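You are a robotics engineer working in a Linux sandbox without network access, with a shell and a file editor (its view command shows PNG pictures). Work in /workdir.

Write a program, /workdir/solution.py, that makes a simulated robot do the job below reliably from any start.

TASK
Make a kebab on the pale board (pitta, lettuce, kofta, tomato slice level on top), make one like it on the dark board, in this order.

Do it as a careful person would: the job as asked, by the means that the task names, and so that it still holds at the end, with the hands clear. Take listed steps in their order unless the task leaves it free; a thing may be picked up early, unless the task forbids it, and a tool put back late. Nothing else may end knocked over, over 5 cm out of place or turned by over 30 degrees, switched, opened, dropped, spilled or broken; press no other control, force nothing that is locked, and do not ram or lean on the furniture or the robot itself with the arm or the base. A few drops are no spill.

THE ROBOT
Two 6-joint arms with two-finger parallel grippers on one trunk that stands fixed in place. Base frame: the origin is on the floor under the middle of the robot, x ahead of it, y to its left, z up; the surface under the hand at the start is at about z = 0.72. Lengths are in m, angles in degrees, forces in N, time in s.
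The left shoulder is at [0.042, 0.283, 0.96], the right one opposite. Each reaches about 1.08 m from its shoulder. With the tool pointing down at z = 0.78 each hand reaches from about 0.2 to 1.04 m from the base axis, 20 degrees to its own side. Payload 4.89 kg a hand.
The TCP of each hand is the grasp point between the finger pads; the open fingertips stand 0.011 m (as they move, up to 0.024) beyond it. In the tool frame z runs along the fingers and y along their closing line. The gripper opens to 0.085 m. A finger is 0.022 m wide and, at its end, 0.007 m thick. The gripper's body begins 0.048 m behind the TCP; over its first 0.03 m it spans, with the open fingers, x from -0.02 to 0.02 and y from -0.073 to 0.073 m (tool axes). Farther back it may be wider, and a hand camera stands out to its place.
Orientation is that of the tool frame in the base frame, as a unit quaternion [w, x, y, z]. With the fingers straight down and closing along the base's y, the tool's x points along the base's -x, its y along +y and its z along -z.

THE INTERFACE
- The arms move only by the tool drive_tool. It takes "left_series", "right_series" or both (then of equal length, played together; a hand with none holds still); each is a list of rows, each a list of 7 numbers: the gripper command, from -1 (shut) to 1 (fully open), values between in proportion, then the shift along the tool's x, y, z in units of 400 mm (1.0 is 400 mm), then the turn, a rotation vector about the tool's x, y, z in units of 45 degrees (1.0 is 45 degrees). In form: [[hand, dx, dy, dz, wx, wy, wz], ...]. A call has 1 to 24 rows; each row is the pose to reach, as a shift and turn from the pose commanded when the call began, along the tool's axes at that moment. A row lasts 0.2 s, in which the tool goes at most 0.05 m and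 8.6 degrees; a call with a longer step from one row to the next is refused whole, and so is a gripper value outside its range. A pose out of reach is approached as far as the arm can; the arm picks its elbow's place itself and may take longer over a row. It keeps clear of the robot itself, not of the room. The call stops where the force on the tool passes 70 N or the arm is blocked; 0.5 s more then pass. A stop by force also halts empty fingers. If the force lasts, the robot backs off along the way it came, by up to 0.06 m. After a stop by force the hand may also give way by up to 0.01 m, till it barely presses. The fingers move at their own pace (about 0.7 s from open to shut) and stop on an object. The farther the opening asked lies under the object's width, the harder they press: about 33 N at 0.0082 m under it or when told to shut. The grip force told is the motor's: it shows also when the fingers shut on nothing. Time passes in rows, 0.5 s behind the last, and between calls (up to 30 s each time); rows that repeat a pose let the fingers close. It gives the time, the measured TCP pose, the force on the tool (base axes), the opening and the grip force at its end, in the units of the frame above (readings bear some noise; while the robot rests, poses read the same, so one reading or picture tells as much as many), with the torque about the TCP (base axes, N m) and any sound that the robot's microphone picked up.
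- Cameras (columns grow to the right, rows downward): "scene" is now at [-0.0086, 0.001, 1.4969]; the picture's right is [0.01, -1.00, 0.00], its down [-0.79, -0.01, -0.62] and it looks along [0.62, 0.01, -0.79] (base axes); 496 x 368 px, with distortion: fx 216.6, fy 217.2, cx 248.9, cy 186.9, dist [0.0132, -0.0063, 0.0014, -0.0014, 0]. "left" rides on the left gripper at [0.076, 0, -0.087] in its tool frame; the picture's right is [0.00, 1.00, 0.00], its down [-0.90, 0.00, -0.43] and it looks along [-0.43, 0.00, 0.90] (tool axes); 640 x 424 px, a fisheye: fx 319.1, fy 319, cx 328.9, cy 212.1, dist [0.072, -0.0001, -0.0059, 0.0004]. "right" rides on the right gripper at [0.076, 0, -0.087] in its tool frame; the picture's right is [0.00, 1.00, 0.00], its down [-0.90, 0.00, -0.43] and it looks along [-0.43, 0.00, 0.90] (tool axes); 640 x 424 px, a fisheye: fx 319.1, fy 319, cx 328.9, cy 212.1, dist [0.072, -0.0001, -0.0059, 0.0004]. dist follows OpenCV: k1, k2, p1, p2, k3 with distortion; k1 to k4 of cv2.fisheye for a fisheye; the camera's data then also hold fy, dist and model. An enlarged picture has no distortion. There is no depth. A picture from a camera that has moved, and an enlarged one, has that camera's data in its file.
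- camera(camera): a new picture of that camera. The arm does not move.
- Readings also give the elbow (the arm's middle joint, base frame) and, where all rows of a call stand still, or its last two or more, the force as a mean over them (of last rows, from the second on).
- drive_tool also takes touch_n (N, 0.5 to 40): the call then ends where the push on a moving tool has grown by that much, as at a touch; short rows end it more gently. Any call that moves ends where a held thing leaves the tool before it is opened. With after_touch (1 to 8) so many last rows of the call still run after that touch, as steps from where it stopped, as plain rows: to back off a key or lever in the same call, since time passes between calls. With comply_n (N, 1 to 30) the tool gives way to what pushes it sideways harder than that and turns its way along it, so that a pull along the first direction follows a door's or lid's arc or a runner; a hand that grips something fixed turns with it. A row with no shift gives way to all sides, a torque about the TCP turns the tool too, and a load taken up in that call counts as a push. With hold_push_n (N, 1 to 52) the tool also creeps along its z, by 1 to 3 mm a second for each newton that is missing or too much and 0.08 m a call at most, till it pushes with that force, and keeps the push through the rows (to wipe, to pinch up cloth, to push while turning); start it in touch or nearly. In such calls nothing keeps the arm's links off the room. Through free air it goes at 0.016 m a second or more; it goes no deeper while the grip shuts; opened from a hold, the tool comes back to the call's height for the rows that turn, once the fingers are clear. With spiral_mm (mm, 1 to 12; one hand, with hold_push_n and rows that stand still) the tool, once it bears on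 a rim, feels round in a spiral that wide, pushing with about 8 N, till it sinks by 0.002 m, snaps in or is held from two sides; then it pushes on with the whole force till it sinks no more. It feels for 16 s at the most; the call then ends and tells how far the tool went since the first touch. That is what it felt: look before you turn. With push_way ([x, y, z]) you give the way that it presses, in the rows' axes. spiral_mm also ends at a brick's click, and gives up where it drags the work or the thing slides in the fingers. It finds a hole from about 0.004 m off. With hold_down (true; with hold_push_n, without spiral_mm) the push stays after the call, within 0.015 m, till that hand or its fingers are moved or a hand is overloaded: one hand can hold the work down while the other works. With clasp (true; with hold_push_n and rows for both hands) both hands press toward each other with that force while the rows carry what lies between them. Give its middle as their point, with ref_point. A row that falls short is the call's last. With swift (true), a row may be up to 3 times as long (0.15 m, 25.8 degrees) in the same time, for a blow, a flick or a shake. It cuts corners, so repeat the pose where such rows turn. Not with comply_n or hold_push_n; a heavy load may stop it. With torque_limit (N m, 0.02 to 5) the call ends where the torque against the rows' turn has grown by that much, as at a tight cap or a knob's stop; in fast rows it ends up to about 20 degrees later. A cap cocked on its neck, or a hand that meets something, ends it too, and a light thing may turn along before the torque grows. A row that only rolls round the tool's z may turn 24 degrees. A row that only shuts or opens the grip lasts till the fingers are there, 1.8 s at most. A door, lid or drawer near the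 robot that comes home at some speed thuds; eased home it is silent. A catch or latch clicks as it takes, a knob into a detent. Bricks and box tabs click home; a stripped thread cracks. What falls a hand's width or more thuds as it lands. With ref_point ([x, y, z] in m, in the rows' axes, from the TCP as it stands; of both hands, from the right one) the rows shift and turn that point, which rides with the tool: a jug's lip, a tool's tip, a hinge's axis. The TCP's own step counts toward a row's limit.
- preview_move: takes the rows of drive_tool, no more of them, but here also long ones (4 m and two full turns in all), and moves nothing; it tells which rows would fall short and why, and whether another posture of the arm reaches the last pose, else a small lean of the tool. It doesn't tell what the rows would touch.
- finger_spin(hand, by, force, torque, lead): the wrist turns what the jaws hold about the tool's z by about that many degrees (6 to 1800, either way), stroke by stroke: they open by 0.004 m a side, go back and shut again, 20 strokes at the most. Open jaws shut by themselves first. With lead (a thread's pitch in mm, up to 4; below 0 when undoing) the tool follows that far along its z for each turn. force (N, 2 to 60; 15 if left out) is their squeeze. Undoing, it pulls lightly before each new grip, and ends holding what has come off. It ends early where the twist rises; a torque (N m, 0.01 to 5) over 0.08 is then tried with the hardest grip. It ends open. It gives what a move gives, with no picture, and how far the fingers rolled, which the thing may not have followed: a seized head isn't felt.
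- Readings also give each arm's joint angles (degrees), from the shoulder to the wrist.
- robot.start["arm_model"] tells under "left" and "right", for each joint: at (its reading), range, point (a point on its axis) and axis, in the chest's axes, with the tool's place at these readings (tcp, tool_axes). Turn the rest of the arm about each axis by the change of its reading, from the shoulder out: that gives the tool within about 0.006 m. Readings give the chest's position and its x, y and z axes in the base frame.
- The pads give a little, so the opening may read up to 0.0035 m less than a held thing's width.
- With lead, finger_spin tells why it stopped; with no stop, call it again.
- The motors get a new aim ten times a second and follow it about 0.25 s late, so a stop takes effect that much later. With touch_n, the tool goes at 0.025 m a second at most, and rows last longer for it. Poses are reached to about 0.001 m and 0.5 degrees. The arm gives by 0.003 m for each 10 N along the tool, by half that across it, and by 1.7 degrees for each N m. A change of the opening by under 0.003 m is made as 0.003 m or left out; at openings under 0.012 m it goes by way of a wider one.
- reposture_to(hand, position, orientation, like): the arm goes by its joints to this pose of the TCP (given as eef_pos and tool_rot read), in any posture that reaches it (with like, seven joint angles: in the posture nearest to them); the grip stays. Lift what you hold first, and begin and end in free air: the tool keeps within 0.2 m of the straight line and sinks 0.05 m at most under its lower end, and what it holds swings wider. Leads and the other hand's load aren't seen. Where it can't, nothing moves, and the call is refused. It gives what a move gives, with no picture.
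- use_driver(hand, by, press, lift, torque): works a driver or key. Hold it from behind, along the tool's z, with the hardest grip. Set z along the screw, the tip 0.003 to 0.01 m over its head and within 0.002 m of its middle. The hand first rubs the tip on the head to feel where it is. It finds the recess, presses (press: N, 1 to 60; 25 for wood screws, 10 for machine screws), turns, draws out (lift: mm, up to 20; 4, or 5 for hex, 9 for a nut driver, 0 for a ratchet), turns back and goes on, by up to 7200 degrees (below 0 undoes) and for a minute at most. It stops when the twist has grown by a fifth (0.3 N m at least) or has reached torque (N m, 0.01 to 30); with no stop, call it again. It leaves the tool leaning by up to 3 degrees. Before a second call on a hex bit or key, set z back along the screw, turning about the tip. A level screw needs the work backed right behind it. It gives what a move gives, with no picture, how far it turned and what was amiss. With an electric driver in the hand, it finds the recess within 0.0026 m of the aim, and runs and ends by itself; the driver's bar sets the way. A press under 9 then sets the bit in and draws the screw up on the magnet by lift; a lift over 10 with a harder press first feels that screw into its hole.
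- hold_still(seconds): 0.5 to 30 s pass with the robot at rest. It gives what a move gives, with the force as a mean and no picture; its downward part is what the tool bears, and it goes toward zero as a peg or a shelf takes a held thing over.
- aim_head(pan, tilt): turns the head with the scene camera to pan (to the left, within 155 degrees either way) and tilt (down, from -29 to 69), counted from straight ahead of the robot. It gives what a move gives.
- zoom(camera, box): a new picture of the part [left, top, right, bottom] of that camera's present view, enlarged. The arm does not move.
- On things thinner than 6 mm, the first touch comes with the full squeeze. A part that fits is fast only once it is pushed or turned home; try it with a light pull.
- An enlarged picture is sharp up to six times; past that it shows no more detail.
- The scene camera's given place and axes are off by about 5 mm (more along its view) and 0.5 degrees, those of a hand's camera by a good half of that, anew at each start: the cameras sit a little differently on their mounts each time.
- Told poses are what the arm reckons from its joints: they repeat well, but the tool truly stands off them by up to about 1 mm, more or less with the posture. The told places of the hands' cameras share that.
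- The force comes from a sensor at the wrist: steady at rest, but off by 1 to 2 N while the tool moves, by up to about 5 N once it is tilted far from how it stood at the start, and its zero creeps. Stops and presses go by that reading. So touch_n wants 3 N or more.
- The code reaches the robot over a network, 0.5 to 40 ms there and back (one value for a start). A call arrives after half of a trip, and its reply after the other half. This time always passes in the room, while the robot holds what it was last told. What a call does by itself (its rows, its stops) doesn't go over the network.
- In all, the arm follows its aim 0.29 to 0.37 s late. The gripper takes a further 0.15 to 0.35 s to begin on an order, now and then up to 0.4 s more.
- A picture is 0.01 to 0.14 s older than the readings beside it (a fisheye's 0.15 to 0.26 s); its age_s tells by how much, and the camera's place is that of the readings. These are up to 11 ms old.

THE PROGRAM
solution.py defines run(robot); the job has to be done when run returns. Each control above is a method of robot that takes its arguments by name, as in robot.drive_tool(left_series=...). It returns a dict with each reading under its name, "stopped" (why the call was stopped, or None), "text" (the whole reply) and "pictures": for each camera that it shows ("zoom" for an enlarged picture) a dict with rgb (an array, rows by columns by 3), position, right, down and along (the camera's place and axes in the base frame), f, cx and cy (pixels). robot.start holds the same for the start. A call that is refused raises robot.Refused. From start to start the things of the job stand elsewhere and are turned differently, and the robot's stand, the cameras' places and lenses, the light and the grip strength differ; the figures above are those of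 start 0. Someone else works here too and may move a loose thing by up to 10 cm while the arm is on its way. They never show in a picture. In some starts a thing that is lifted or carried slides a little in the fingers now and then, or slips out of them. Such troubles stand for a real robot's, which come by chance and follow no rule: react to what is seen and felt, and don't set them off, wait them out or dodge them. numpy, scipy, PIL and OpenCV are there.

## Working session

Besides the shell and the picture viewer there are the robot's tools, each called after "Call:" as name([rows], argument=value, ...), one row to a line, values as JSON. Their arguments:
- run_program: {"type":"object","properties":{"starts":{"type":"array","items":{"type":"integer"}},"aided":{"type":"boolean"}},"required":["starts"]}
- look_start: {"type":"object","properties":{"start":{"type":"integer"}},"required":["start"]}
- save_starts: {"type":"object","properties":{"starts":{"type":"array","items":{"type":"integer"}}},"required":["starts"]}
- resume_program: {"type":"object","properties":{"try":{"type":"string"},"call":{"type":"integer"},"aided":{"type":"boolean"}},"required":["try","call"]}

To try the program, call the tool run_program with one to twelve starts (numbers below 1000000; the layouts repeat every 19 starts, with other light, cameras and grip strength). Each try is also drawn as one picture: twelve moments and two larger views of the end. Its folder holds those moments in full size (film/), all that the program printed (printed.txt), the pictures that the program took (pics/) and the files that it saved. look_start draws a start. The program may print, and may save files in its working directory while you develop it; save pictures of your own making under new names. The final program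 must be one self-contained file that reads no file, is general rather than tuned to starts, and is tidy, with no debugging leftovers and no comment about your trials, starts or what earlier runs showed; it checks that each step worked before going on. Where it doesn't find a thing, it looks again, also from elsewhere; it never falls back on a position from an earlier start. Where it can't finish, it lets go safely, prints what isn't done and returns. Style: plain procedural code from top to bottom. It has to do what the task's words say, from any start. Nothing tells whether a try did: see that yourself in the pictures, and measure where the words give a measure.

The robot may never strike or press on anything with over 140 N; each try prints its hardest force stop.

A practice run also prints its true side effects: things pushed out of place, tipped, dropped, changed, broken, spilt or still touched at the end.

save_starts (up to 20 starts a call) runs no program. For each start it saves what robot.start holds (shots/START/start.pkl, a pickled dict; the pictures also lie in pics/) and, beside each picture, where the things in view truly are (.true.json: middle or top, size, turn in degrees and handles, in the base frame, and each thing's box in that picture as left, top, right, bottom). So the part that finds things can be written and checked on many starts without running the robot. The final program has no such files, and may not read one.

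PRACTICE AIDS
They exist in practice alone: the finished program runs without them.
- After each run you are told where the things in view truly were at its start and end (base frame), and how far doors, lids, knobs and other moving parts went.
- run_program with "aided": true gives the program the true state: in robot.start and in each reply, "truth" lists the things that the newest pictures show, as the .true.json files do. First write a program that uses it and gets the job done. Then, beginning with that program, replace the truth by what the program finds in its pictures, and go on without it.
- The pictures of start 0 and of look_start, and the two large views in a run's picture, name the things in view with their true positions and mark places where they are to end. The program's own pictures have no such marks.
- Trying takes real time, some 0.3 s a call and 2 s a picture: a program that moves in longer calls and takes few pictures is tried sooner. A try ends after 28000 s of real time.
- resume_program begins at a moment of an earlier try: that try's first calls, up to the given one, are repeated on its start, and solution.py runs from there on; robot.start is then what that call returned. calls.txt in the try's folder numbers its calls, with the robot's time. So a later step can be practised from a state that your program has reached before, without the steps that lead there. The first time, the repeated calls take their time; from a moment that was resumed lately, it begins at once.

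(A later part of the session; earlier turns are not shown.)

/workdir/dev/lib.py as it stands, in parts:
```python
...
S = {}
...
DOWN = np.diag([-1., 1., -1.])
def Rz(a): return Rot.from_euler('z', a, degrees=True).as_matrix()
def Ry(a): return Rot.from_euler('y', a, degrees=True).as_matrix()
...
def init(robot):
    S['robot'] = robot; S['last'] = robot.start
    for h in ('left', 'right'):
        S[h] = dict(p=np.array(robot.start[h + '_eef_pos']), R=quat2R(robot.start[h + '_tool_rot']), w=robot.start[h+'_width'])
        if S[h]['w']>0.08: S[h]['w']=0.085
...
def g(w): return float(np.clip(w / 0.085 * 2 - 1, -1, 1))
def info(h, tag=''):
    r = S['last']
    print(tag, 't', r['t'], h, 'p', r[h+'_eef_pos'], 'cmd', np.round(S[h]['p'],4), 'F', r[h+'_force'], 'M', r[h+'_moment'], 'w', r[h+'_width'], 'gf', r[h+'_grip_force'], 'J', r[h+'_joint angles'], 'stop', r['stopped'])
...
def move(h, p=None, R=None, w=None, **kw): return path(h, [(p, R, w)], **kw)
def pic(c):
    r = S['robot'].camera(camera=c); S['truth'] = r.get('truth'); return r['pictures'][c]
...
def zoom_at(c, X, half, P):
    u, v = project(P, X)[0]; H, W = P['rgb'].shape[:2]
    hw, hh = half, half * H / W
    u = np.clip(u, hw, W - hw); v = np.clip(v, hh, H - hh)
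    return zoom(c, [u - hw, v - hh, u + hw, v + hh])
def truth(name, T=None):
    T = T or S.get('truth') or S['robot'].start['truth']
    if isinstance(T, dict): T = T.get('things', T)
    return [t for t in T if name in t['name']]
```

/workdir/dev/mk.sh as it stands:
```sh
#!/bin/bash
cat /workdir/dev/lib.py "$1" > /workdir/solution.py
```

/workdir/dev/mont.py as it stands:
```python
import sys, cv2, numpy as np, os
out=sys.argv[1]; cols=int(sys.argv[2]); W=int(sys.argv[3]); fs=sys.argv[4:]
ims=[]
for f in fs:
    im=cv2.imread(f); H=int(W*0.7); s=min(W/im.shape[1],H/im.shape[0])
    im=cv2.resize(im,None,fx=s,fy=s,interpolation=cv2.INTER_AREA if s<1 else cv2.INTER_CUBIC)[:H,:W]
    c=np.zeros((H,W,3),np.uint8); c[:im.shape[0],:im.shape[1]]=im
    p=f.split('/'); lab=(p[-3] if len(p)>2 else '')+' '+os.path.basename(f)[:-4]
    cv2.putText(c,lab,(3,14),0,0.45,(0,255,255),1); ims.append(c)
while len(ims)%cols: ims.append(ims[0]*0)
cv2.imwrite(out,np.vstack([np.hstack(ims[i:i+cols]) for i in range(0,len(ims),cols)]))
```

```bash
cd /workdir; head -5 runs/003_start0/printed.txt | cut -c1-400; python3 dev/mont.py /tmp/a.png 4 480 $(ls runs/003_start0/pics/*.png | grep -v 000_)
```

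```text
 t 5.0 right p [0.6004, -0.4696, 0.7908] cmd [ 0.6  -0.47  0.79] F [-1.3, 0.3, -0.4] M [-0.01, -0.04, -0.11] w 0.0851 gf 0.0 J [-37.6, 37.1, 0.0, 103.6, 99.7, 49.7, -143.3] stop None
 t 14.5 right p [0.7498, -0.3186, 0.8998] cmd [ 0.75 -0.32  0.9 ] F [0.0, -0.1, 0.2] M [0.01, 0.02, -0.02] w 0.0851 gf 0.1 J [-2.7, 33.2, 0.0, 83.2, 116.4, 90.0, -175.2] stop None
 t 16.6 right p [0.7406, -0.3161, 0.7902] cmd [ 0.74 -0.32  0.79] F [2.0, 0.2, 1.2] M [-0.1, 0.09, 0.06] w 0.0851 gf 0.1 J [-3.5, 72.6, 0.0, 26.8, 49.8, 87.4, -175.4] stop None
 t 21.4 right p [0.6536, -0.31, 0.8502] cmd [ 0.653 -0.321  0.85 ] F [0.1, 0.1, 0.0] M [-0.01, 0.04, 0.0] w 0.0851 gf 0.1 J [-2.3, 26.0, 0.0, 103.6, 129.7, 90.1, -87.0] stop None
 t 24.1 right p [0.6539, -0.3101, 0.7427] cmd [ 0.6539 -0.3101  0.7427] F [0.0, 0.1, 0.3] M [-0.01, 0.03, -0.01] w 0.0851 gf 0.0 J [-2.3, 37.0, 0.0, 106.6, 143.7, 90.1, -87.1] stop stopped in row 1 (right hand): the force on the tool changed by as much as was asked; the commanded pose now lies on the row's line, as far along as the tool got
```

View /tmp/a.png

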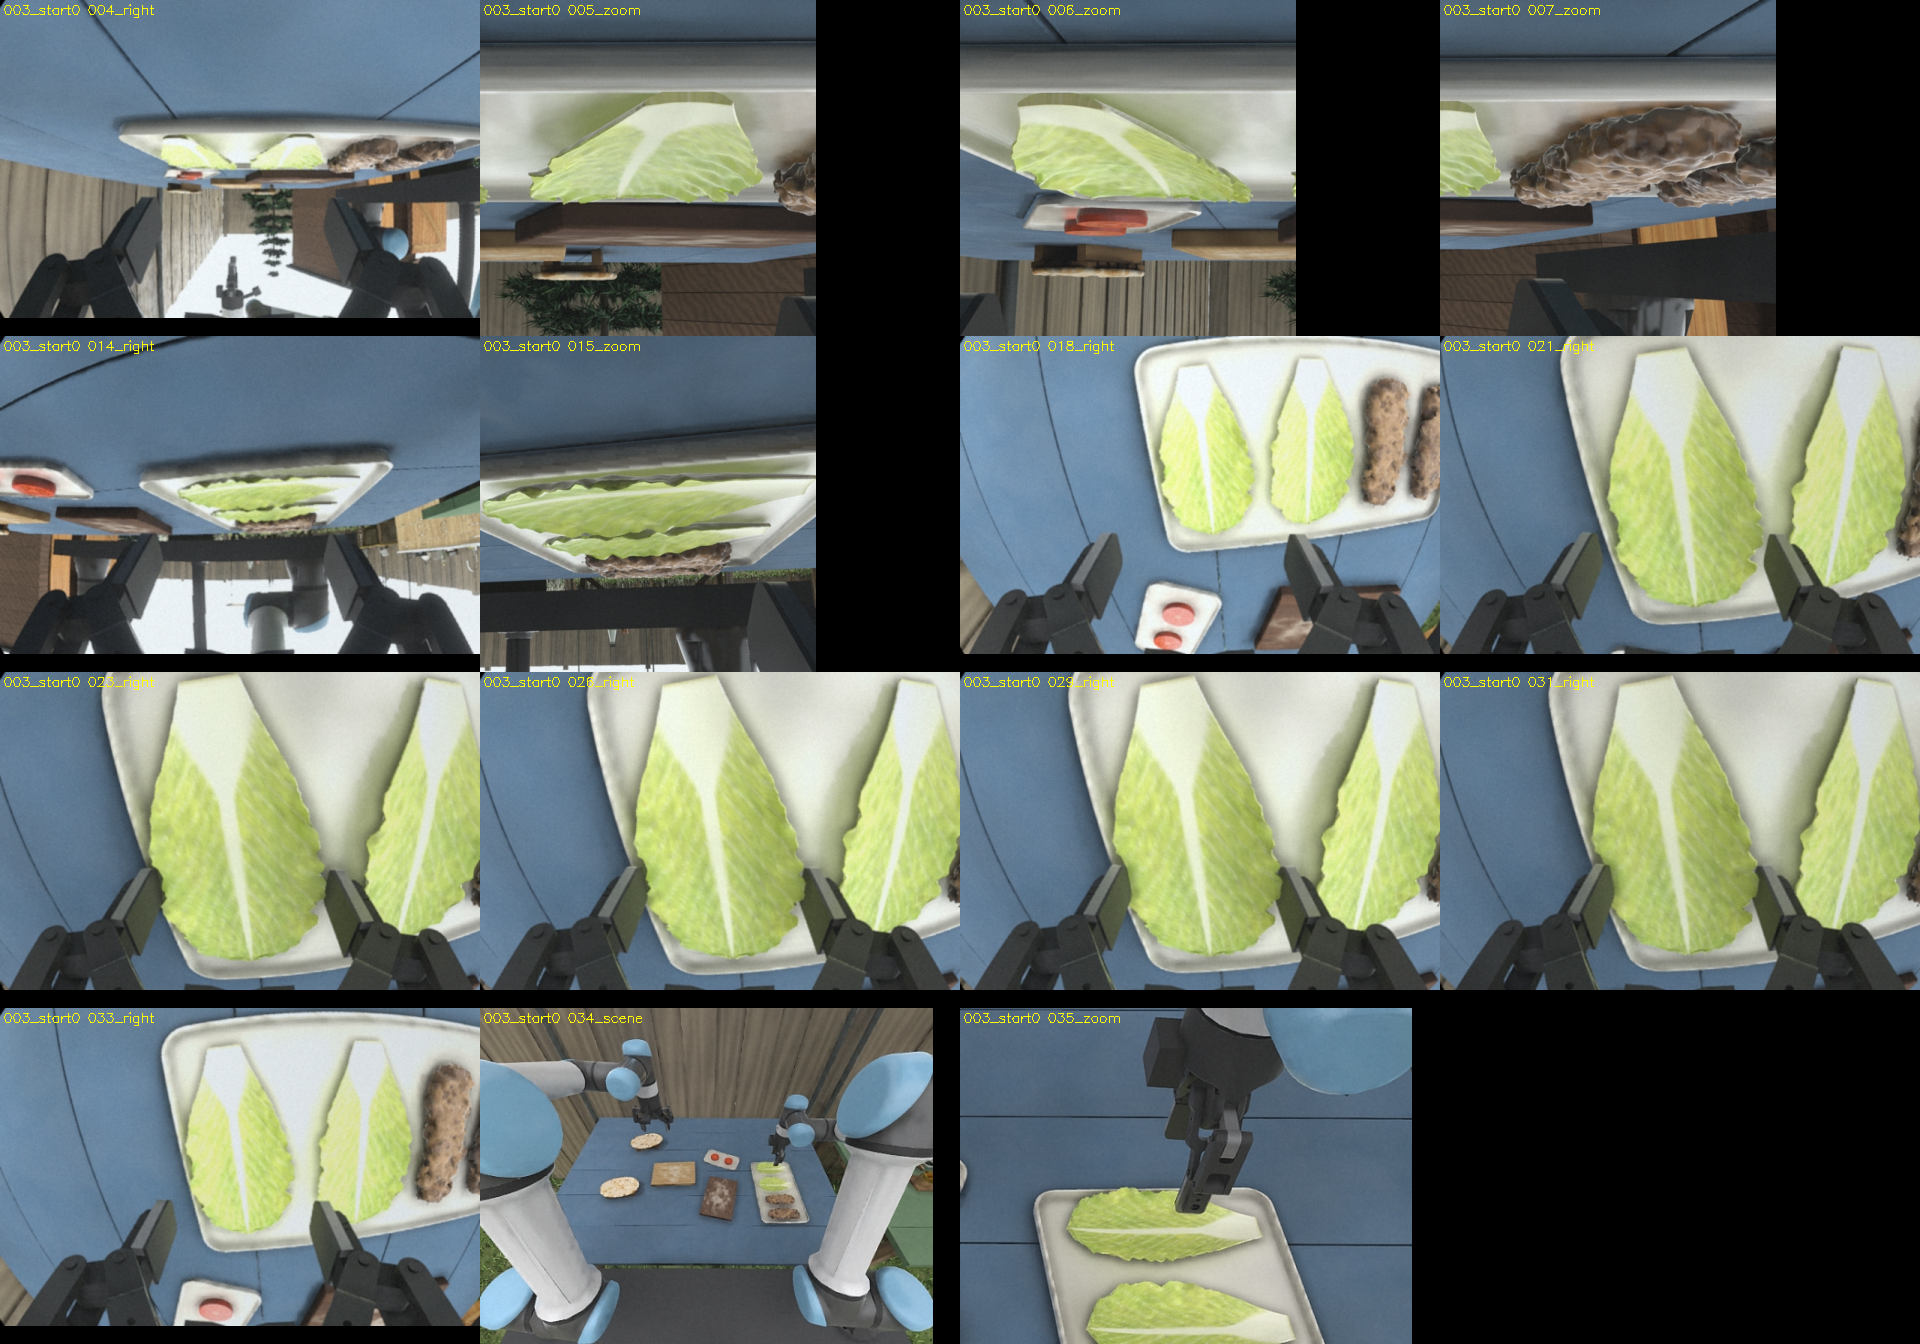

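```bash
cd /workdir; cat >> dev/lib.py <<'E'
def tip(w):
    s = np.sin(np.radians(41)) - (0.085 - w) / 2 / 0.0572
    return 0.011 + 0.0572 * (np.sqrt(1 - s * s) - np.cos(np.radians(41))) * 0.013 / 0.0138
def show(name, T=None):
    for t in truth(name, T or S.get('truth')): print('   ', {k:v for k,v in t.items() if k!='box'})
def sideR(az, phi, sign=1):
    """tool z points along azimuth az, phi below the horizontal; closing line in the vertical plane"""
    z = Rz(az) @ np.array([np.cos(np.radians(phi)), 0, -np.sin(np.radians(phi))])
    x = sign * Rz(az) @ np.array([0, 1., 0])
    return np.stack([x, np.cross(z, x), z], 1)
E
cat > dev/e3.py <<'E'

def run(robot):
    init(robot)
    move('right', [0.47, -0.12, 0.9], Rz(-90)@DOWN)
    move('right', [0.47, -0.1, 0.80], Rz(-90)@Ry(48)@DOWN); info('right'); P=pic('right')
    c=np.array([0.524,0.403,0.751]); az=7; phi=45
    u=Rz(az)@[1,0,0]
    R=sideR(az,phi,-1); z=R[:,2]; up=np.cross(z,Rz(az)@[0,1,0]); up*=np.sign(up[2])
    def look(tag):
        info('left',tag); zoom_at('right',[0.5,0.4,0.77],55,P); show('pitta')
    w=0.03
    edge=c-u*0.054
    # lower fingertip (inner face) 11 mm under the rim
    low=edge+u*0.011+[0,0,-0.015]
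    T=low+up*w/2-z*tip(w)
    move('left', T-u*0.03+[0,0,0.1], Rz(az-90+180)@DOWN@Rz(180), w); info('left')
    move('left', T-u*0.03, R); look('pre'); pic('left')
    move('left', T, step=0.01); look('in'); pic('left')
    for w2 in (0.02,0.012,0.008,0.005):
        T2=low+[0,0,0.012]+up*w2/2-z*tip(w2)
        move('left', T2, w=w2, hold=3); look(w2)
        if S['last']['left_grip_force']>6: break
    pic('left')
    move('left', T2+[0,0,0.03], step=0.01); look('lift')
    move('left', T2+[0,0,0.08], step=0.01); look('lift'); pic('left')
    move('left', None, sideR(az,15,-1), astep=4); look('level'); pic('left')
E
dev/mk.sh dev/e3.py; python3 -c "
exec(open('dev/lib.py').read())
print(sideR(7,89,-1).round(2)); print((Rz(97)@DOWN@Rz(180)).round(2)); print([round(tip(w),4) for w in (0.085,0.07,0.06,0.045,0.03,0.01,0)])"
```

```text
[[ 0.12 -0.99  0.02]
 [-0.99 -0.12  0.  ]
 [ 0.   -0.02 -1.  ]]
[[-0.12  0.99  0.  ]
 [ 0.99  0.12  0.  ]
 [ 0.    0.   -1.  ]]
[np.float64(0.011), np.float64(0.0162), np.float64(0.0188), np.float64(0.0216), np.float64(0.0234), np.float64(0.0242), np.float64(0.024)]
```

```bash
cd /workdir; sed -i 's/sideR(az,phi,-1)/sideR(az,phi,1)/; s/sideR(az,15,-1)/sideR(az,15,1)/; s/Rz(az-90+180)@DOWN@Rz(180)/Rz(az-90)@DOWN/' dev/e3.py; dev/mk.sh dev/e3.py
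```

```text
(no output)
```

Call:
run_program(starts=[0], aided=true)

```text
start 0: the program ran to its end; ended at 22 s after 27 calls; force stops 0; side effects: none; picture: runs/004_start0/film.png
truly, at the start (base frame, m): warm pitta middle [0.524, 0.403, 0.751]; warm pitta middle [0.839, 0.341, 0.751]; cos lettuce leaf middle [0.555, -0.323, 0.732], turned -89.0 degrees; cos lettuce leaf middle [0.653, -0.321, 0.732], turned -89.0 degrees; lamb kofta middle [0.401, -0.33, 0.734]; lamb kofta middle [0.473, -0.331, 0.733]; tomato slice middle [0.738, -0.039, 0.729]; tomato slice middle [0.709, -0.109, 0.729]; pale board middle [0.622, 0.167, 0.729], turned -87.0 degrees; dark board middle [0.485, -0.055, 0.729], turned 168.0 degrees; white fillings tray middle [0.531, -0.325, 0.726], turned -89.0 degrees; slatted trivet middle [0.524, 0.403, 0.734], turned -83.0 degrees; slatted trivet middle [0.839, 0.341, 0.734], turned -71.0 degrees; white tomato dish middle [0.724, -0.074, 0.724], turned -112.0 degrees
truly, at the end (base frame, m): warm pitta middle [0.524, 0.403, 0.751]; warm pitta middle [0.839, 0.341, 0.751]; cos lettuce leaf middle [0.555, -0.323, 0.732], turned -89.0 degrees; cos lettuce leaf middle [0.653, -0.321, 0.732], turned -89.0 degrees; lamb kofta middle [0.401, -0.33, 0.734]; lamb kofta middle [0.473, -0.331, 0.733]; tomato slice middle [0.738, -0.039, 0.729]; tomato slice middle [0.709, -0.109, 0.729]; pale board middle [0.622, 0.167, 0.729], turned -87.0 degrees; dark board middle [0.485, -0.055, 0.729], turned 168.0 degrees; slatted trivet middle [0.524, 0.403, 0.734], turned -83.0 degrees; white fillings tray middle [0.531, -0.325, 0.726], turned -89.0 degrees; white tomato dish middle [0.724, -0.074, 0.724], turned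 -112.0 degrees; slatted trivet middle [0.839, 0.341, 0.734], turned -71.0 degrees
ntre': [0.524, 0.403, 0.751], 'corners': [[0.537, 0.487, 0.75], [0.48, 0.467, 0.751], [0.505, 0.323, 0.75], [0.57, 0.34, 0.751]], 'top_z': 0.755}
    {'name': 'warm pitta', 'centre': [0.839, 0.341, 0.751], 'corners': [[0.852, 0.418, 0.751], [0.781, 0.393, 0.751], [0.826, 0.264, 0.751], [0.886, 0.269, 0.751]], 'top_z': 0.755}
0.005 t 16.7 left p [0.4669, 0.3961, 0.7982] cmd [0.4661 0.3959 0.7669] F [-0.3, -1.1, 0.9] M [0.17, 0.03, 0.04] w 0.0053 gf 0.0 J [-19.8, 20.8, 0.0, 155.6, 203.9, 83.8, -101.4] stop None
    {'name': 'warm pitta', 'centre': [0.524, 0.403, 0.751], 'corners': [[0.537, 0.487, 0.75], [0.48, 0.467, 0.751], [0.505, 0.323, 0.75], [0.57, 0.34, 0.751]], 'top_z': 0.755}
    {'name': 'warm pitta', 'centre': [0.839, 0.341, 0.751], 'corners': [[0.852, 0.418, 0.751], [0.781, 0.393, 0.751], [0.826, 0.264, 0.751], [0.886, 0.269, 0.751]], 'top_z': 0.755}
lift t 18.1 left p [0.4746, 0.3969, 0.8269] cmd [0.4661 0.3959 0.7969] F [0.0, -1.3, 0.1] M [0.18, 0.0, 0.06] w 0.0053 gf 0.0 J [-19.4, 12.3, 0.0, 153.9, 193.6, 84.0, -101.1] stop None
    {'name': 'warm pitta', 'centre': [0.524, 0.403, 0.751], 'corners': [[0.537, 0.487, 0.75], [0.48, 0.467, 0.751], [0.505, 0.323, 0.75], [0.57, 0.34, 0.751]], 'top_z': 0.755}
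    {'name': 'warm pitta', 'centre': [0.839, 0.341, 0.751], 'corners': [[0.852, 0.418, 0.751], [0.781, 0.393, 0.751], [0.826, 0.264, 0.751], [0.886, 0.269, 0.751]], 'top_z': 0.755}
lift t 19.9 left p [0.4891, 0.3992, 0.8748] cmd [0.4661 0.3959 0.8469] F [-0.7, -0.4, 0.5] M [0.06, -0.06, 0.01] w 0.0053 gf 0.0 J [-18.8, 1.2, 0.0, 149.7, 178.3, 84.2, -100.5] stop None
    {'name': 'warm pitta', 'centre': [0.524, 0.403, 0.751], 'corners': [[0.537, 0.487, 0.75], [0.48, 0.467, 0.751], [0.505, 0.323, 0.75], [0.57, 0.34, 0.751]], 'top_z': 0.755}
    {'name': 'warm pitta', 'centre': [0.839, 0.341, 0.751], 'corners': [[0.852, 0.418, 0.751], [0.781, 0.393, 0.751], [0.826, 0.264, 0.751], [0.886, 0.269, 0.751]], 'top_z': 0.755}
level t 22.0 left p [0.4893, 0.3983, 0.8749] cmd [0.4661 0.3959 0.8469] F [0.0, -1.9, 1.7] M [0.21, 0.2, 0.18] w 0.0053 gf 0.1 J [-22.4, 24.7, 0.0, 160.1, 233.7, 78.3, -99.9] stop None
    {'name': 'warm pitta', 'centre': [0.524, 0.403, 0.751], 'corners': [[0.537, 0.487, 0.75], [0.48, 0.467, 0.751], [0.505, 0.323, 0.75], [0.57, 0.34, 0.751]], 'top_z': 0.755}
    {'name': 'warm pitta', 'centre': [0.839, 0.341, 0.751], 'corners': [[0.852, 0.418, 0.751], [0.781, 0.393, 0.751], [0.826, 0.264, 0.751], [0.886, 0.269, 0.751]], 'top_z': 0.755}
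```

```bash
cd /workdir; d=$(ls -d runs/* | tail -1); python3 dev/mont.py /tmp/a.png 4 480 $(ls $d/pics/*.png | grep -v 000_)
```

```text
(no output)
```

View /tmp/a.png

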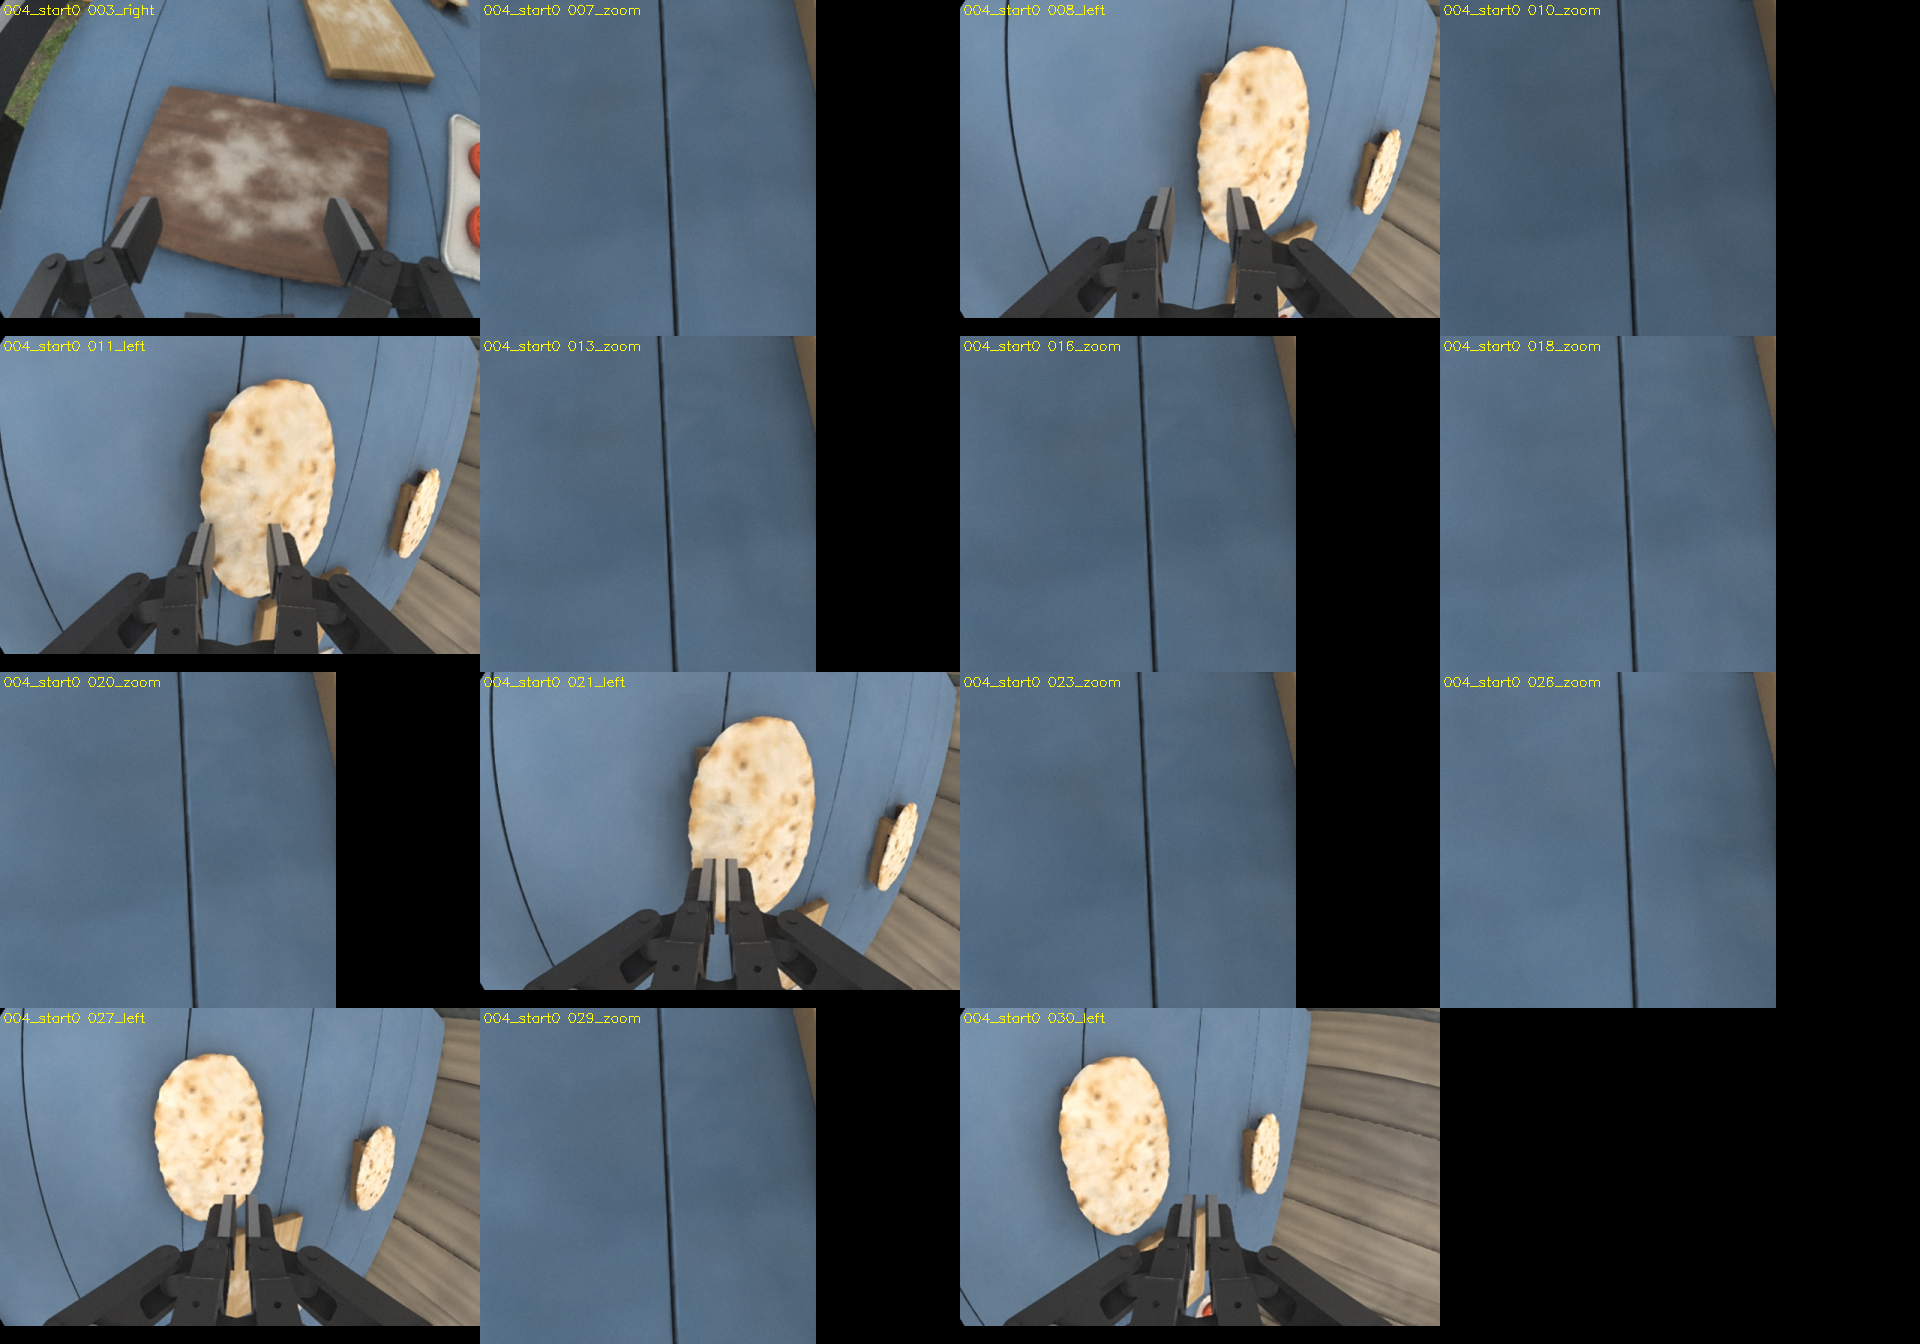

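```bash
cd /workdir; grep -v "name" runs/004_start0/printed.txt | cut -c1-260 | head -7
cat >> dev/lib.py <<'E'
JI = [0, 1, 3, 4, 5, 6]
def fk(h, q):
    m = S['model'][h]; R = np.eye(3); t = np.zeros(3); pts = []; axs = []
    for k, j in enumerate(JI):
        a = np.array(m['axis'][j]); a = a / np.linalg.norm(a); c = np.array(m['point'][j])
        pts.append(R @ c + t); axs.append(R @ a)
        Rj = Rot.from_rotvec(a * np.radians(q[k] - m['at'][j])).as_matrix()
        t = R @ (c - Rj @ c) + t; R = R @ Rj
    ch = np.array([0, 0, 0.96])
    return R @ np.array(m['tcp']) + t + ch, R @ np.array(m['tool_axes']).T, np.array(pts) + ch, np.array(axs)
def ik(h, p, R, q):
    q = np.array(q, float)
    for it in range(60):
        p0, R0, pts, axs = fk(h, q)
        e = np.r_[p - p0, 0.3 * Rot.from_matrix(R @ R0.T).as_rotvec()]
        if np.linalg.norm(e) < 2e-4: return q
        J = np.vstack([np.cross(axs, p0 - pts).T, 0.3 * axs.T])
        d = np.degrees(J.T @ np.linalg.solve(J @ J.T + 1e-4 * np.eye(6), e))
        q += d * min(1, 20 / np.abs(d).max())
    return None
def preview(h, pts):
    s = S[h]
    rows = [[g(s['w'])] + [float(v) for v in s['R'].T @ (np.array(p) - s['p']) / 0.4] + [float(v) for v in np.degrees(Rot.from_matrix(s['R'].T @ R).as_rotvec()) / 45] for p, R in pts]
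    return S['robot'].preview_move(**{h + '_series': rows})
E
sed -i "s/S\['robot'\] = robot; S\['last'\] = robot.start/S['robot'] = robot; S['last'] = robot.start; S['model'] = robot.start.get('arm_model')/" dev/lib.py
cat > dev/e4.py <<'E'

def run(robot):
    init(robot)
    for az,phi,sg,p in [(7,45,1,[0.466,0.396,0.767]),(7,30,1,[0.466,0.396,0.76]),(-83,30,1,[0.515,0.49,0.76]),(-83,30,-1,[0.515,0.49,0.76]),(97,30,1,[0.535,0.32,0.76]),(97,30,-1,[0.535,0.32,0.76]),(187,30,1,[0.58,0.41,0.76]),(187,30,-1,[0.58,0.41,0.76]),(19,30,1,[0.78,0.32,0.76])]:
        R=sideR(az,phi,sg)
        r=preview('left',[(np.array(p)+[0,0,0.15],sideR(az,89.9,sg)),(np.array(p)+[0,0,0.1],R),(p,R)])
        print(az,phi,sg,p,{k:v for k,v in r.items() if k not in('truth','pictures')})
E
dev/mk.sh dev/e4.py
```

```text
 t 4.8 right p [0.4698, -0.1002, 0.8004] cmd [ 0.47 -0.1   0.8 ] F [-1.1, 0.2, 0.1] M [-0.06, -0.05, -0.09] w 0.0851 gf 0.0 J [0.8, 27.7, 0.0, 135.2, 163.5, 42.1, 90.8] stop None
 t 7.7 left p [0.4459, 0.3936, 0.8631] cmd [0.4457 0.3934 0.8631] F [-0.2, -0.1, 0.2] M [0.0, -0.04, -0.01] w 0.03 gf 0.1 J [-16.6, -1.7, 0.0, 137.3, 135.6, 89.6, -99.7] stop None
pre t 9.0 left p [0.4456, 0.3933, 0.8006] cmd [0.4457 0.3934 0.7631] F [-0.2, -1.2, 1.7] M [0.17, 0.08, 0.07] w 0.03 gf 0.0 J [-20.8, 19.6, 0.0, 159.0, 205.7, 83.4, -102.3] stop None
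in t 10.3 left p [0.474, 0.3966, 0.7916] cmd [0.4754 0.397  0.7631] F [-0.8, -1.0, 1.2] M [0.14, -0.01, 0.02] w 0.03 gf 0.1 J [-19.3, 23.0, 0.0, 154.4, 204.8, 84.0, -101.0] stop None
0.02 t 11.8 left p [0.4732, 0.3966, 0.8012] cmd [0.4715 0.3966 0.772 ] F [-0.6, -0.9, 1.1] M [0.11, 0.01, 0.02] w 0.0201 gf 0.1 J [-19.4, 20.0, 0.0, 154.6, 202.0, 84.0, -101.1] stop None
0.012 t 13.2 left p [0.4699, 0.3964, 0.8002] cmd [0.4685 0.3962 0.7694] F [0.0, -0.9, 0.9] M [0.14, 0.06, 0.03] w 0.0119 gf 0.1 J [-19.7, 20.3, 0.0, 155.1, 202.8, 83.9, -101.3] stop None
0.008 t 14.7 left p [0.4676, 0.3966, 0.7992] cmd [0.4671 0.396  0.7679] F [-0.2, -0.9, 0.8] M [0.13, 0.01, 0.04] w 0.0083 gf 0.0 J [-19.8, 20.5, 0.0, 155.5, 203.3, 83.8, -101.4] stop None
```

Call:
run_program(starts=[0])

```text
start 0: the program ran to its end; ended at 0 s after 9 calls; force stops 0; side effects: none; picture: runs/005_start0/film.png
truly, at the start (base frame, m): warm pitta middle [0.524, 0.403, 0.751]; warm pitta middle [0.839, 0.341, 0.751]; cos lettuce leaf middle [0.555, -0.323, 0.732], turned -89.0 degrees; cos lettuce leaf middle [0.653, -0.321, 0.732], turned -89.0 degrees; lamb kofta middle [0.401, -0.33, 0.734]; lamb kofta middle [0.473, -0.331, 0.733]; tomato slice middle [0.738, -0.039, 0.729]; tomato slice middle [0.709, -0.109, 0.729]; pale board middle [0.622, 0.167, 0.729], turned -87.0 degrees; dark board middle [0.485, -0.055, 0.729], turned 168.0 degrees; white fillings tray middle [0.531, -0.325, 0.726], turned -89.0 degrees; slatted trivet middle [0.524, 0.403, 0.734], turned -83.0 degrees; slatted trivet middle [0.839, 0.341, 0.734], turned -71.0 degrees; white tomato dish middle [0.724, -0.074, 0.724], turned -112.0 degrees
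truly, at the end (base frame, m): warm pitta middle [0.524, 0.403, 0.751]; warm pitta middle [0.839, 0.341, 0.751]; cos lettuce leaf middle [0.555, -0.323, 0.732], turned -89.0 degrees; cos lettuce leaf middle [0.653, -0.321, 0.732], turned -89.0 degrees; lamb kofta middle [0.401, -0.33, 0.734]; lamb kofta middle [0.473, -0.331, 0.733]; tomato slice middle [0.738, -0.039, 0.729]; tomato slice middle [0.709, -0.109, 0.729]; pale board middle [0.622, 0.167, 0.729], turned -87.0 degrees; dark board middle [0.485, -0.055, 0.729], turned 168.0 degrees; white fillings tray middle [0.531, -0.325, 0.726], turned -89.0 degrees; slatted trivet middle [0.524, 0.403, 0.734], turned -83.0 degrees; slatted trivet middle [0.839, 0.341, 0.734], turned -71.0 degrees; white tomato dish middle [0.724, -0.074, 0.724], turned -112.0 degrees
7 45 1 [0.466, 0.396, 0.767] {'stopped': None, 'text': "left hand would fall short: row 2, 3 (row 2: the arm would meet the robot's body; short by 0.008 m and 7.0 degrees; no clear posture reaches the last pose from here; it does with the tool turned by [-2.0, 15.0, 0.0] degrees about the base axes)", 'left hand would fall short': "row 2, 3 (row 2: the arm would meet the robot's body; short by 0.008 m and 7.0 degrees; no clear posture reaches the last pose from here; it does with the tool turned by [-2.0, 15.0, 0.0] degrees about the base axes)"}
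7 30 1 [0.466, 0.396, 0.76] {'stopped': None, 'text': "left hand would fall short: row 2, 3 (row 2: the arm would meet the robot's body; short by 0.018 m and 23.0 degrees; another posture of the arm reaches the last pose)", 'left hand would fall short': "row 2, 3 (row 2: the arm would meet the robot's body; short by 0.018 m and 23.0 degrees; another posture of the arm reaches the last pose)"}
-83 30 1 [0.515, 0.49, 0.76] {'stopped': None, 'text': 'left hand would fall short: row 1, 2, 3 (row 1: joint 6 at its end (1 is at the shoulder); short by 0.035 m and 18.0 degrees; another posture of the arm reaches the last pose)', 'left hand would fall short': 'row 1, 2, 3 (row 1: joint 6 at its end (1 is at the shoulder); short by 0.035 m and 18.0 degrees; another posture of the arm reaches the last pose)'}
-83 30 -1 [0.515, 0.49, 0.76] {'stopped': None, 'text': 'every row is in reach', 'every row is in reach': ''}
97 30 1 [0.535, 0.32, 0.76] {'stopped': None, 'text': 'every row is in reach', 'every row is in reach': ''}
97 30 -1 [0.535, 0.32, 0.76] {'stopped': None, 'text': 'every row is in reach', 'every row is in reach': ''}
187 30 1 [0.58, 0.41, 0.76] {'stopped': None, 'text': 'every row is in reach', 'every row is in reach': ''}
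187 30 -1 [0.58, 0.41, 0.76] {'stopped': None, 'text': 'every row is in reach', 'every row is in reach': ''}
19 30 1 [0.78, 0.32, 0.76] {'stopped': None, 'text': 'every row is in reach', 'every row is in reach': ''}
```

```bash
cd /workdir; d=$(ls -d runs/* | tail -1); cut -c1-700 $d/printed.txt
```

```text
7 45 1 [0.466, 0.396, 0.767] {'stopped': None, 'text': "left hand would fall short: row 2, 3 (row 2: the arm would meet the robot's body; short by 0.008 m and 7.0 degrees; no clear posture reaches the last pose from here; it does with the tool turned by [-2.0, 15.0, 0.0] degrees about the base axes)", 'left hand would fall short': "row 2, 3 (row 2: the arm would meet the robot's body; short by 0.008 m and 7.0 degrees; no clear posture reaches the last pose from here; it does with the tool turned by [-2.0, 15.0, 0.0] degrees about the base axes)"}
7 30 1 [0.466, 0.396, 0.76] {'stopped': None, 'text': "left hand would fall short: row 2, 3 (row 2: the arm would meet the robot's body; short by 0.018 m and 23.0 degrees; another posture of the arm reaches the last pose)", 'left hand would fall short': "row 2, 3 (row 2: the arm would meet the robot's body; short by 0.018 m and 23.0 degrees; another posture of the arm reaches the last pose)"}
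-83 30 1 [0.515, 0.49, 0.76] {'stopped': None, 'text': 'left hand would fall short: row 1, 2, 3 (row 1: joint 6 at its end (1 is at the shoulder); short by 0.035 m and 18.0 degrees; another posture of the arm reaches the last pose)', 'left hand would fall short': 'row 1, 2, 3 (row 1: joint 6 at its end (1 is at the shoulder); short by 0.035 m and 18.0 degrees; another posture of the arm reaches the last pose)'}
-83 30 -1 [0.515, 0.49, 0.76] {'stopped': None, 'text': 'every row is in reach', 'every row is in reach': ''}
97 30 1 [0.535, 0.32, 0.76] {'stopped': None, 'text': 'every row is in reach', 'every row is in reach': ''}
97 30 -1 [0.535, 0.32, 0.76] {'stopped': None, 'text': 'every row is in reach', 'every row is in reach': ''}
187 30 1 [0.58, 0.41, 0.76] {'stopped': None, 'text': 'every row is in reach', 'every row is in reach': ''}
187 30 -1 [0.58, 0.41, 0.76] {'stopped': None, 'text': 'every row is in reach', 'every row is in reach': ''}
19 30 1 [0.78, 0.32, 0.76] {'stopped': None, 'text': 'every row is in reach', 'every row is in reach': ''}
```

```bash
cd /workdir; cat > dev/e3.py <<'E'

def run(robot):
    init(robot)
    move('right', [0.56, -0.12, 0.9], Rz(90)@DOWN)
    move('right', [0.56, 0.0, 0.80], Rz(90)@Ry(-50)@DOWN); info('right'); P=pic('right')
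    c=np.array([0.524,0.403,0.751]); az=187; phi=40
    u=Rz(az)@[1,0,0]
    R=sideR(az,phi,-1); z=R[:,2]; up=np.cross(z,Rz(az)@[0,1,0]); up*=np.sign(up[2])
    def look(tag):
        info('left',tag); zoom_at('right',[0.55,0.4,0.77],65,P); t=truth('pitta'); t=[a for a in t if a['centre'][0]<0.7]; print('   ',[(a['centre'],[k[2] for k in a['corners']],a['top_z']) for a in t])
    w=0.03
    edge=c-u*0.053
    low=edge+u*0.011+[0,0,-0.015]
    T=low+up*w/2-z*tip(w)
    move('left', T-u*0.03+[0,0,0.1], sideR(az,89.9,-1), w)
    move('left', T-u*0.03, R); look('pre'); pic('left')
    move('left', T, step=0.01); look('in'); pic('left')
    for w2 in (0.02,0.012,0.008,0.005):
        T2=low+[0,0,0.012]+up*w2/2-z*tip(w2)
        move('left', T2, w=w2, hold=3); look(w2)
        if S['last']['left_grip_force']>6: break
    pic('left')
    move('left', T2+[0,0,0.03], step=0.01); look('lift')
    move('left', T2+[0,0,0.08], step=0.01); look('lift'); pic('left')
    move('left', None, sideR(az,15,-1), astep=4); look('level'); pic('left')
E
dev/mk.sh dev/e3.py
```

```text
(no output)
```

Call:
run_program(starts=[0], aided=true)

```text
start 0: the program ran to its end; ended at 22 s after 25 calls; force stops 0; side effects: warm pitta is still touched; picture: runs/006_start0/film.png
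truly, at the start (base frame, m): warm pitta middle [0.524, 0.403, 0.751]; warm pitta middle [0.839, 0.341, 0.751]; cos lettuce leaf middle [0.555, -0.323, 0.732], turned -89.0 degrees; cos lettuce leaf middle [0.653, -0.321, 0.732], turned -89.0 degrees; lamb kofta middle [0.401, -0.33, 0.734]; lamb kofta middle [0.473, -0.331, 0.733]; tomato slice middle [0.738, -0.039, 0.729]; tomato slice middle [0.709, -0.109, 0.729]; pale board middle [0.622, 0.167, 0.729], turned -87.0 degrees; dark board middle [0.485, -0.055, 0.729], turned 168.0 degrees; white fillings tray middle [0.531, -0.325, 0.726], turned -89.0 degrees; slatted trivet middle [0.524, 0.403, 0.734], turned -83.0 degrees; slatted trivet middle [0.839, 0.341, 0.734], turned -71.0 degrees; white tomato dish middle [0.724, -0.074, 0.724], turned -112.0 degrees
truly, at the end (base frame, m): warm pitta middle [0.542, 0.406, 0.788]; warm pitta middle [0.839, 0.341, 0.751]; cos lettuce leaf middle [0.555, -0.323, 0.732], turned -89.0 degrees; lamb kofta middle [0.401, -0.33, 0.734]; lamb kofta middle [0.473, -0.331, 0.733]; tomato slice middle [0.738, -0.039, 0.729]; pale board middle [0.622, 0.167, 0.729], turned -87.0 degrees; dark board middle [0.485, -0.055, 0.729], turned 168.0 degrees; slatted trivet middle [0.524, 0.403, 0.734], turned -83.0 degrees; white tomato dish middle [0.724, -0.074, 0.724], turned -112.0 degrees; slatted trivet middle [0.839, 0.341, 0.734], turned -71.0 degrees; white fillings tray middle [0.531, -0.325, 0.726], turned -89.0 degrees
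 t 5.1 right p [0.5598, -0.0001, 0.7999] cmd [0.56 0.   0.8 ] F [-1.0, -0.1, 0.0] M [-0.02, -0.03, -0.08] w 0.0851 gf 0.0 J [11.1, 39.4, 0.0, 115.0, 166.8, 41.4, -73.6] stop None
pre t 10.3 left p [0.604, 0.4129, 0.7622] cmd [0.6037 0.4128 0.7625] F [1.4, 1.9, -1.6] M [-0.19, 0.34, 0.19] w 0.03 gf 0.0 J [-11.9, 51.6, 0.0, 74.2, 75.9, 93.7, -93.2] stop None
    [([0.524, 0.403, 0.751], [0.75, 0.751, 0.75, 0.751], 0.755)]
in t 11.8 left p [0.574, 0.4092, 0.7625] cmd [0.5739 0.4091 0.7625] F [1.2, 1.8, -1.1] M [-0.18, 0.27, 0.18] w 0.03 gf 0.0 J [-12.1, 48.2, 0.0, 81.0, 79.5, 93.8, -93.4] stop None
    [([0.524, 0.403, 0.751], [0.75, 0.751, 0.75, 0.751], 0.755)]
0.02 t 13.3 left p [0.5776, 0.4093, 0.7711] cmd [0.5776 0.4096 0.7711] F [1.3, 1.5, -1.3] M [-0.16, 0.28, 0.15] w 0.0205 gf 0.0 J [-12.0, 47.9, 0.0, 80.2, 78.2, 93.8, -93.3] stop None
    [([0.523, 0.403, 0.752], [0.75, 0.751, 0.75, 0.751], 0.76)]
0.012 t 14.7 left p [0.5798, 0.4102, 0.7679] cmd [0.5803 0.4099 0.7682] F [1.2, 1.4, -1.0] M [-0.14, 0.25, 0.16] w 0.0125 gf 0.1 J [-12.1, 48.4, 0.0, 79.7, 78.3, 93.8, -93.4] stop None
    [([0.523, 0.403, 0.752], [0.75, 0.751, 0.75, 0.751], 0.76)]
0.008 t 16.1 left p [0.5807, 0.4104, 0.7669] cmd [0.5815 0.4101 0.7666] F [0.7, 1.5, 0.5] M [-0.16, 0.25, 0.17] w 0.0017 gf 9.5 J [-12.0, 48.7, 0.0, 79.4, 78.1, 93.8, -93.3] stop None
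    [([0.524, 0.403, 0.752], [0.749, 0.751, 0.75, 0.751], 0.761)]
lift t 17.6 left p [0.5813, 0.4103, 0.7963] cmd [0.5815 0.4101 0.7966] F [1.0, 1.6, -1.4] M [-0.16, 0.25, 0.15] w 0.0013 gf 9.4 J [-12.0, 46.2, 0.0, 78.8, 75.3, 93.8, -93.3] stop None
    [([0.525, 0.404, 0.758], [0.746, 0.751, 0.75, 0.753], 0.79)]
lift t 19.2 left p [0.5812, 0.4101, 0.8466] cmd [0.5815 0.4101 0.8466] F [1.2, 1.8, -2.0] M [-0.18, 0.31, 0.18] w 0.0013 gf 9.1 J [-12.0, 42.5, 0.0, 77.2, 70.0, 93.8, -93.3] stop None
    [([0.542, 0.405, 0.783], [0.774, 0.751, 0.752, 0.777], 0.84)]
level t 21.4 left p [0.5817, 0.4104, 0.8467] cmd [0.5815 0.4101 0.8466] F [1.9, 2.3, -1.3] M [-0.06, 0.26, 0.3] w 0.0013 gf 9.5 J [-11.7, 59.0, 0.0, 57.2, 41.2, 94.5, -91.2] stop None
    [([0.542, 0.406, 0.789], [0.779, 0.75, 0.751, 0.782], 0.845)]
```

```bash
cd /workdir; d=$(ls -d runs/* | tail -1); head -8 $d/printed.txt | cut -c1-250; python3 dev/mont.py /tmp/a.png 4 480 $(ls $d/pics/*.png | grep -v 000_)
```

```text
 t 5.1 right p [0.5598, -0.0001, 0.7999] cmd [0.56 0.   0.8 ] F [-1.0, -0.1, 0.0] M [-0.02, -0.03, -0.08] w 0.0851 gf 0.0 J [11.1, 39.4, 0.0, 115.0, 166.8, 41.4, -73.6] stop None
pre t 10.3 left p [0.604, 0.4129, 0.7622] cmd [0.6037 0.4128 0.7625] F [1.4, 1.9, -1.6] M [-0.19, 0.34, 0.19] w 0.03 gf 0.0 J [-11.9, 51.6, 0.0, 74.2, 75.9, 93.7, -93.2] stop None
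    [([0.524, 0.403, 0.751], [0.75, 0.751, 0.75, 0.751], 0.755)]
in t 11.8 left p [0.574, 0.4092, 0.7625] cmd [0.5739 0.4091 0.7625] F [1.2, 1.8, -1.1] M [-0.18, 0.27, 0.18] w 0.03 gf 0.0 J [-12.1, 48.2, 0.0, 81.0, 79.5, 93.8, -93.4] stop None
    [([0.524, 0.403, 0.751], [0.75, 0.751, 0.75, 0.751], 0.755)]
0.02 t 13.3 left p [0.5776, 0.4093, 0.7711] cmd [0.5776 0.4096 0.7711] F [1.3, 1.5, -1.3] M [-0.16, 0.28, 0.15] w 0.0205 gf 0.0 J [-12.0, 47.9, 0.0, 80.2, 78.2, 93.8, -93.3] stop None
    [([0.523, 0.403, 0.752], [0.75, 0.751, 0.75, 0.751], 0.76)]
0.012 t 14.7 left p [0.5798, 0.4102, 0.7679] cmd [0.5803 0.4099 0.7682] F [1.2, 1.4, -1.0] M [-0.14, 0.25, 0.16] w 0.0125 gf 0.1 J [-12.1, 48.4, 0.0, 79.7, 78.3, 93.8, -93.4] stop None
```

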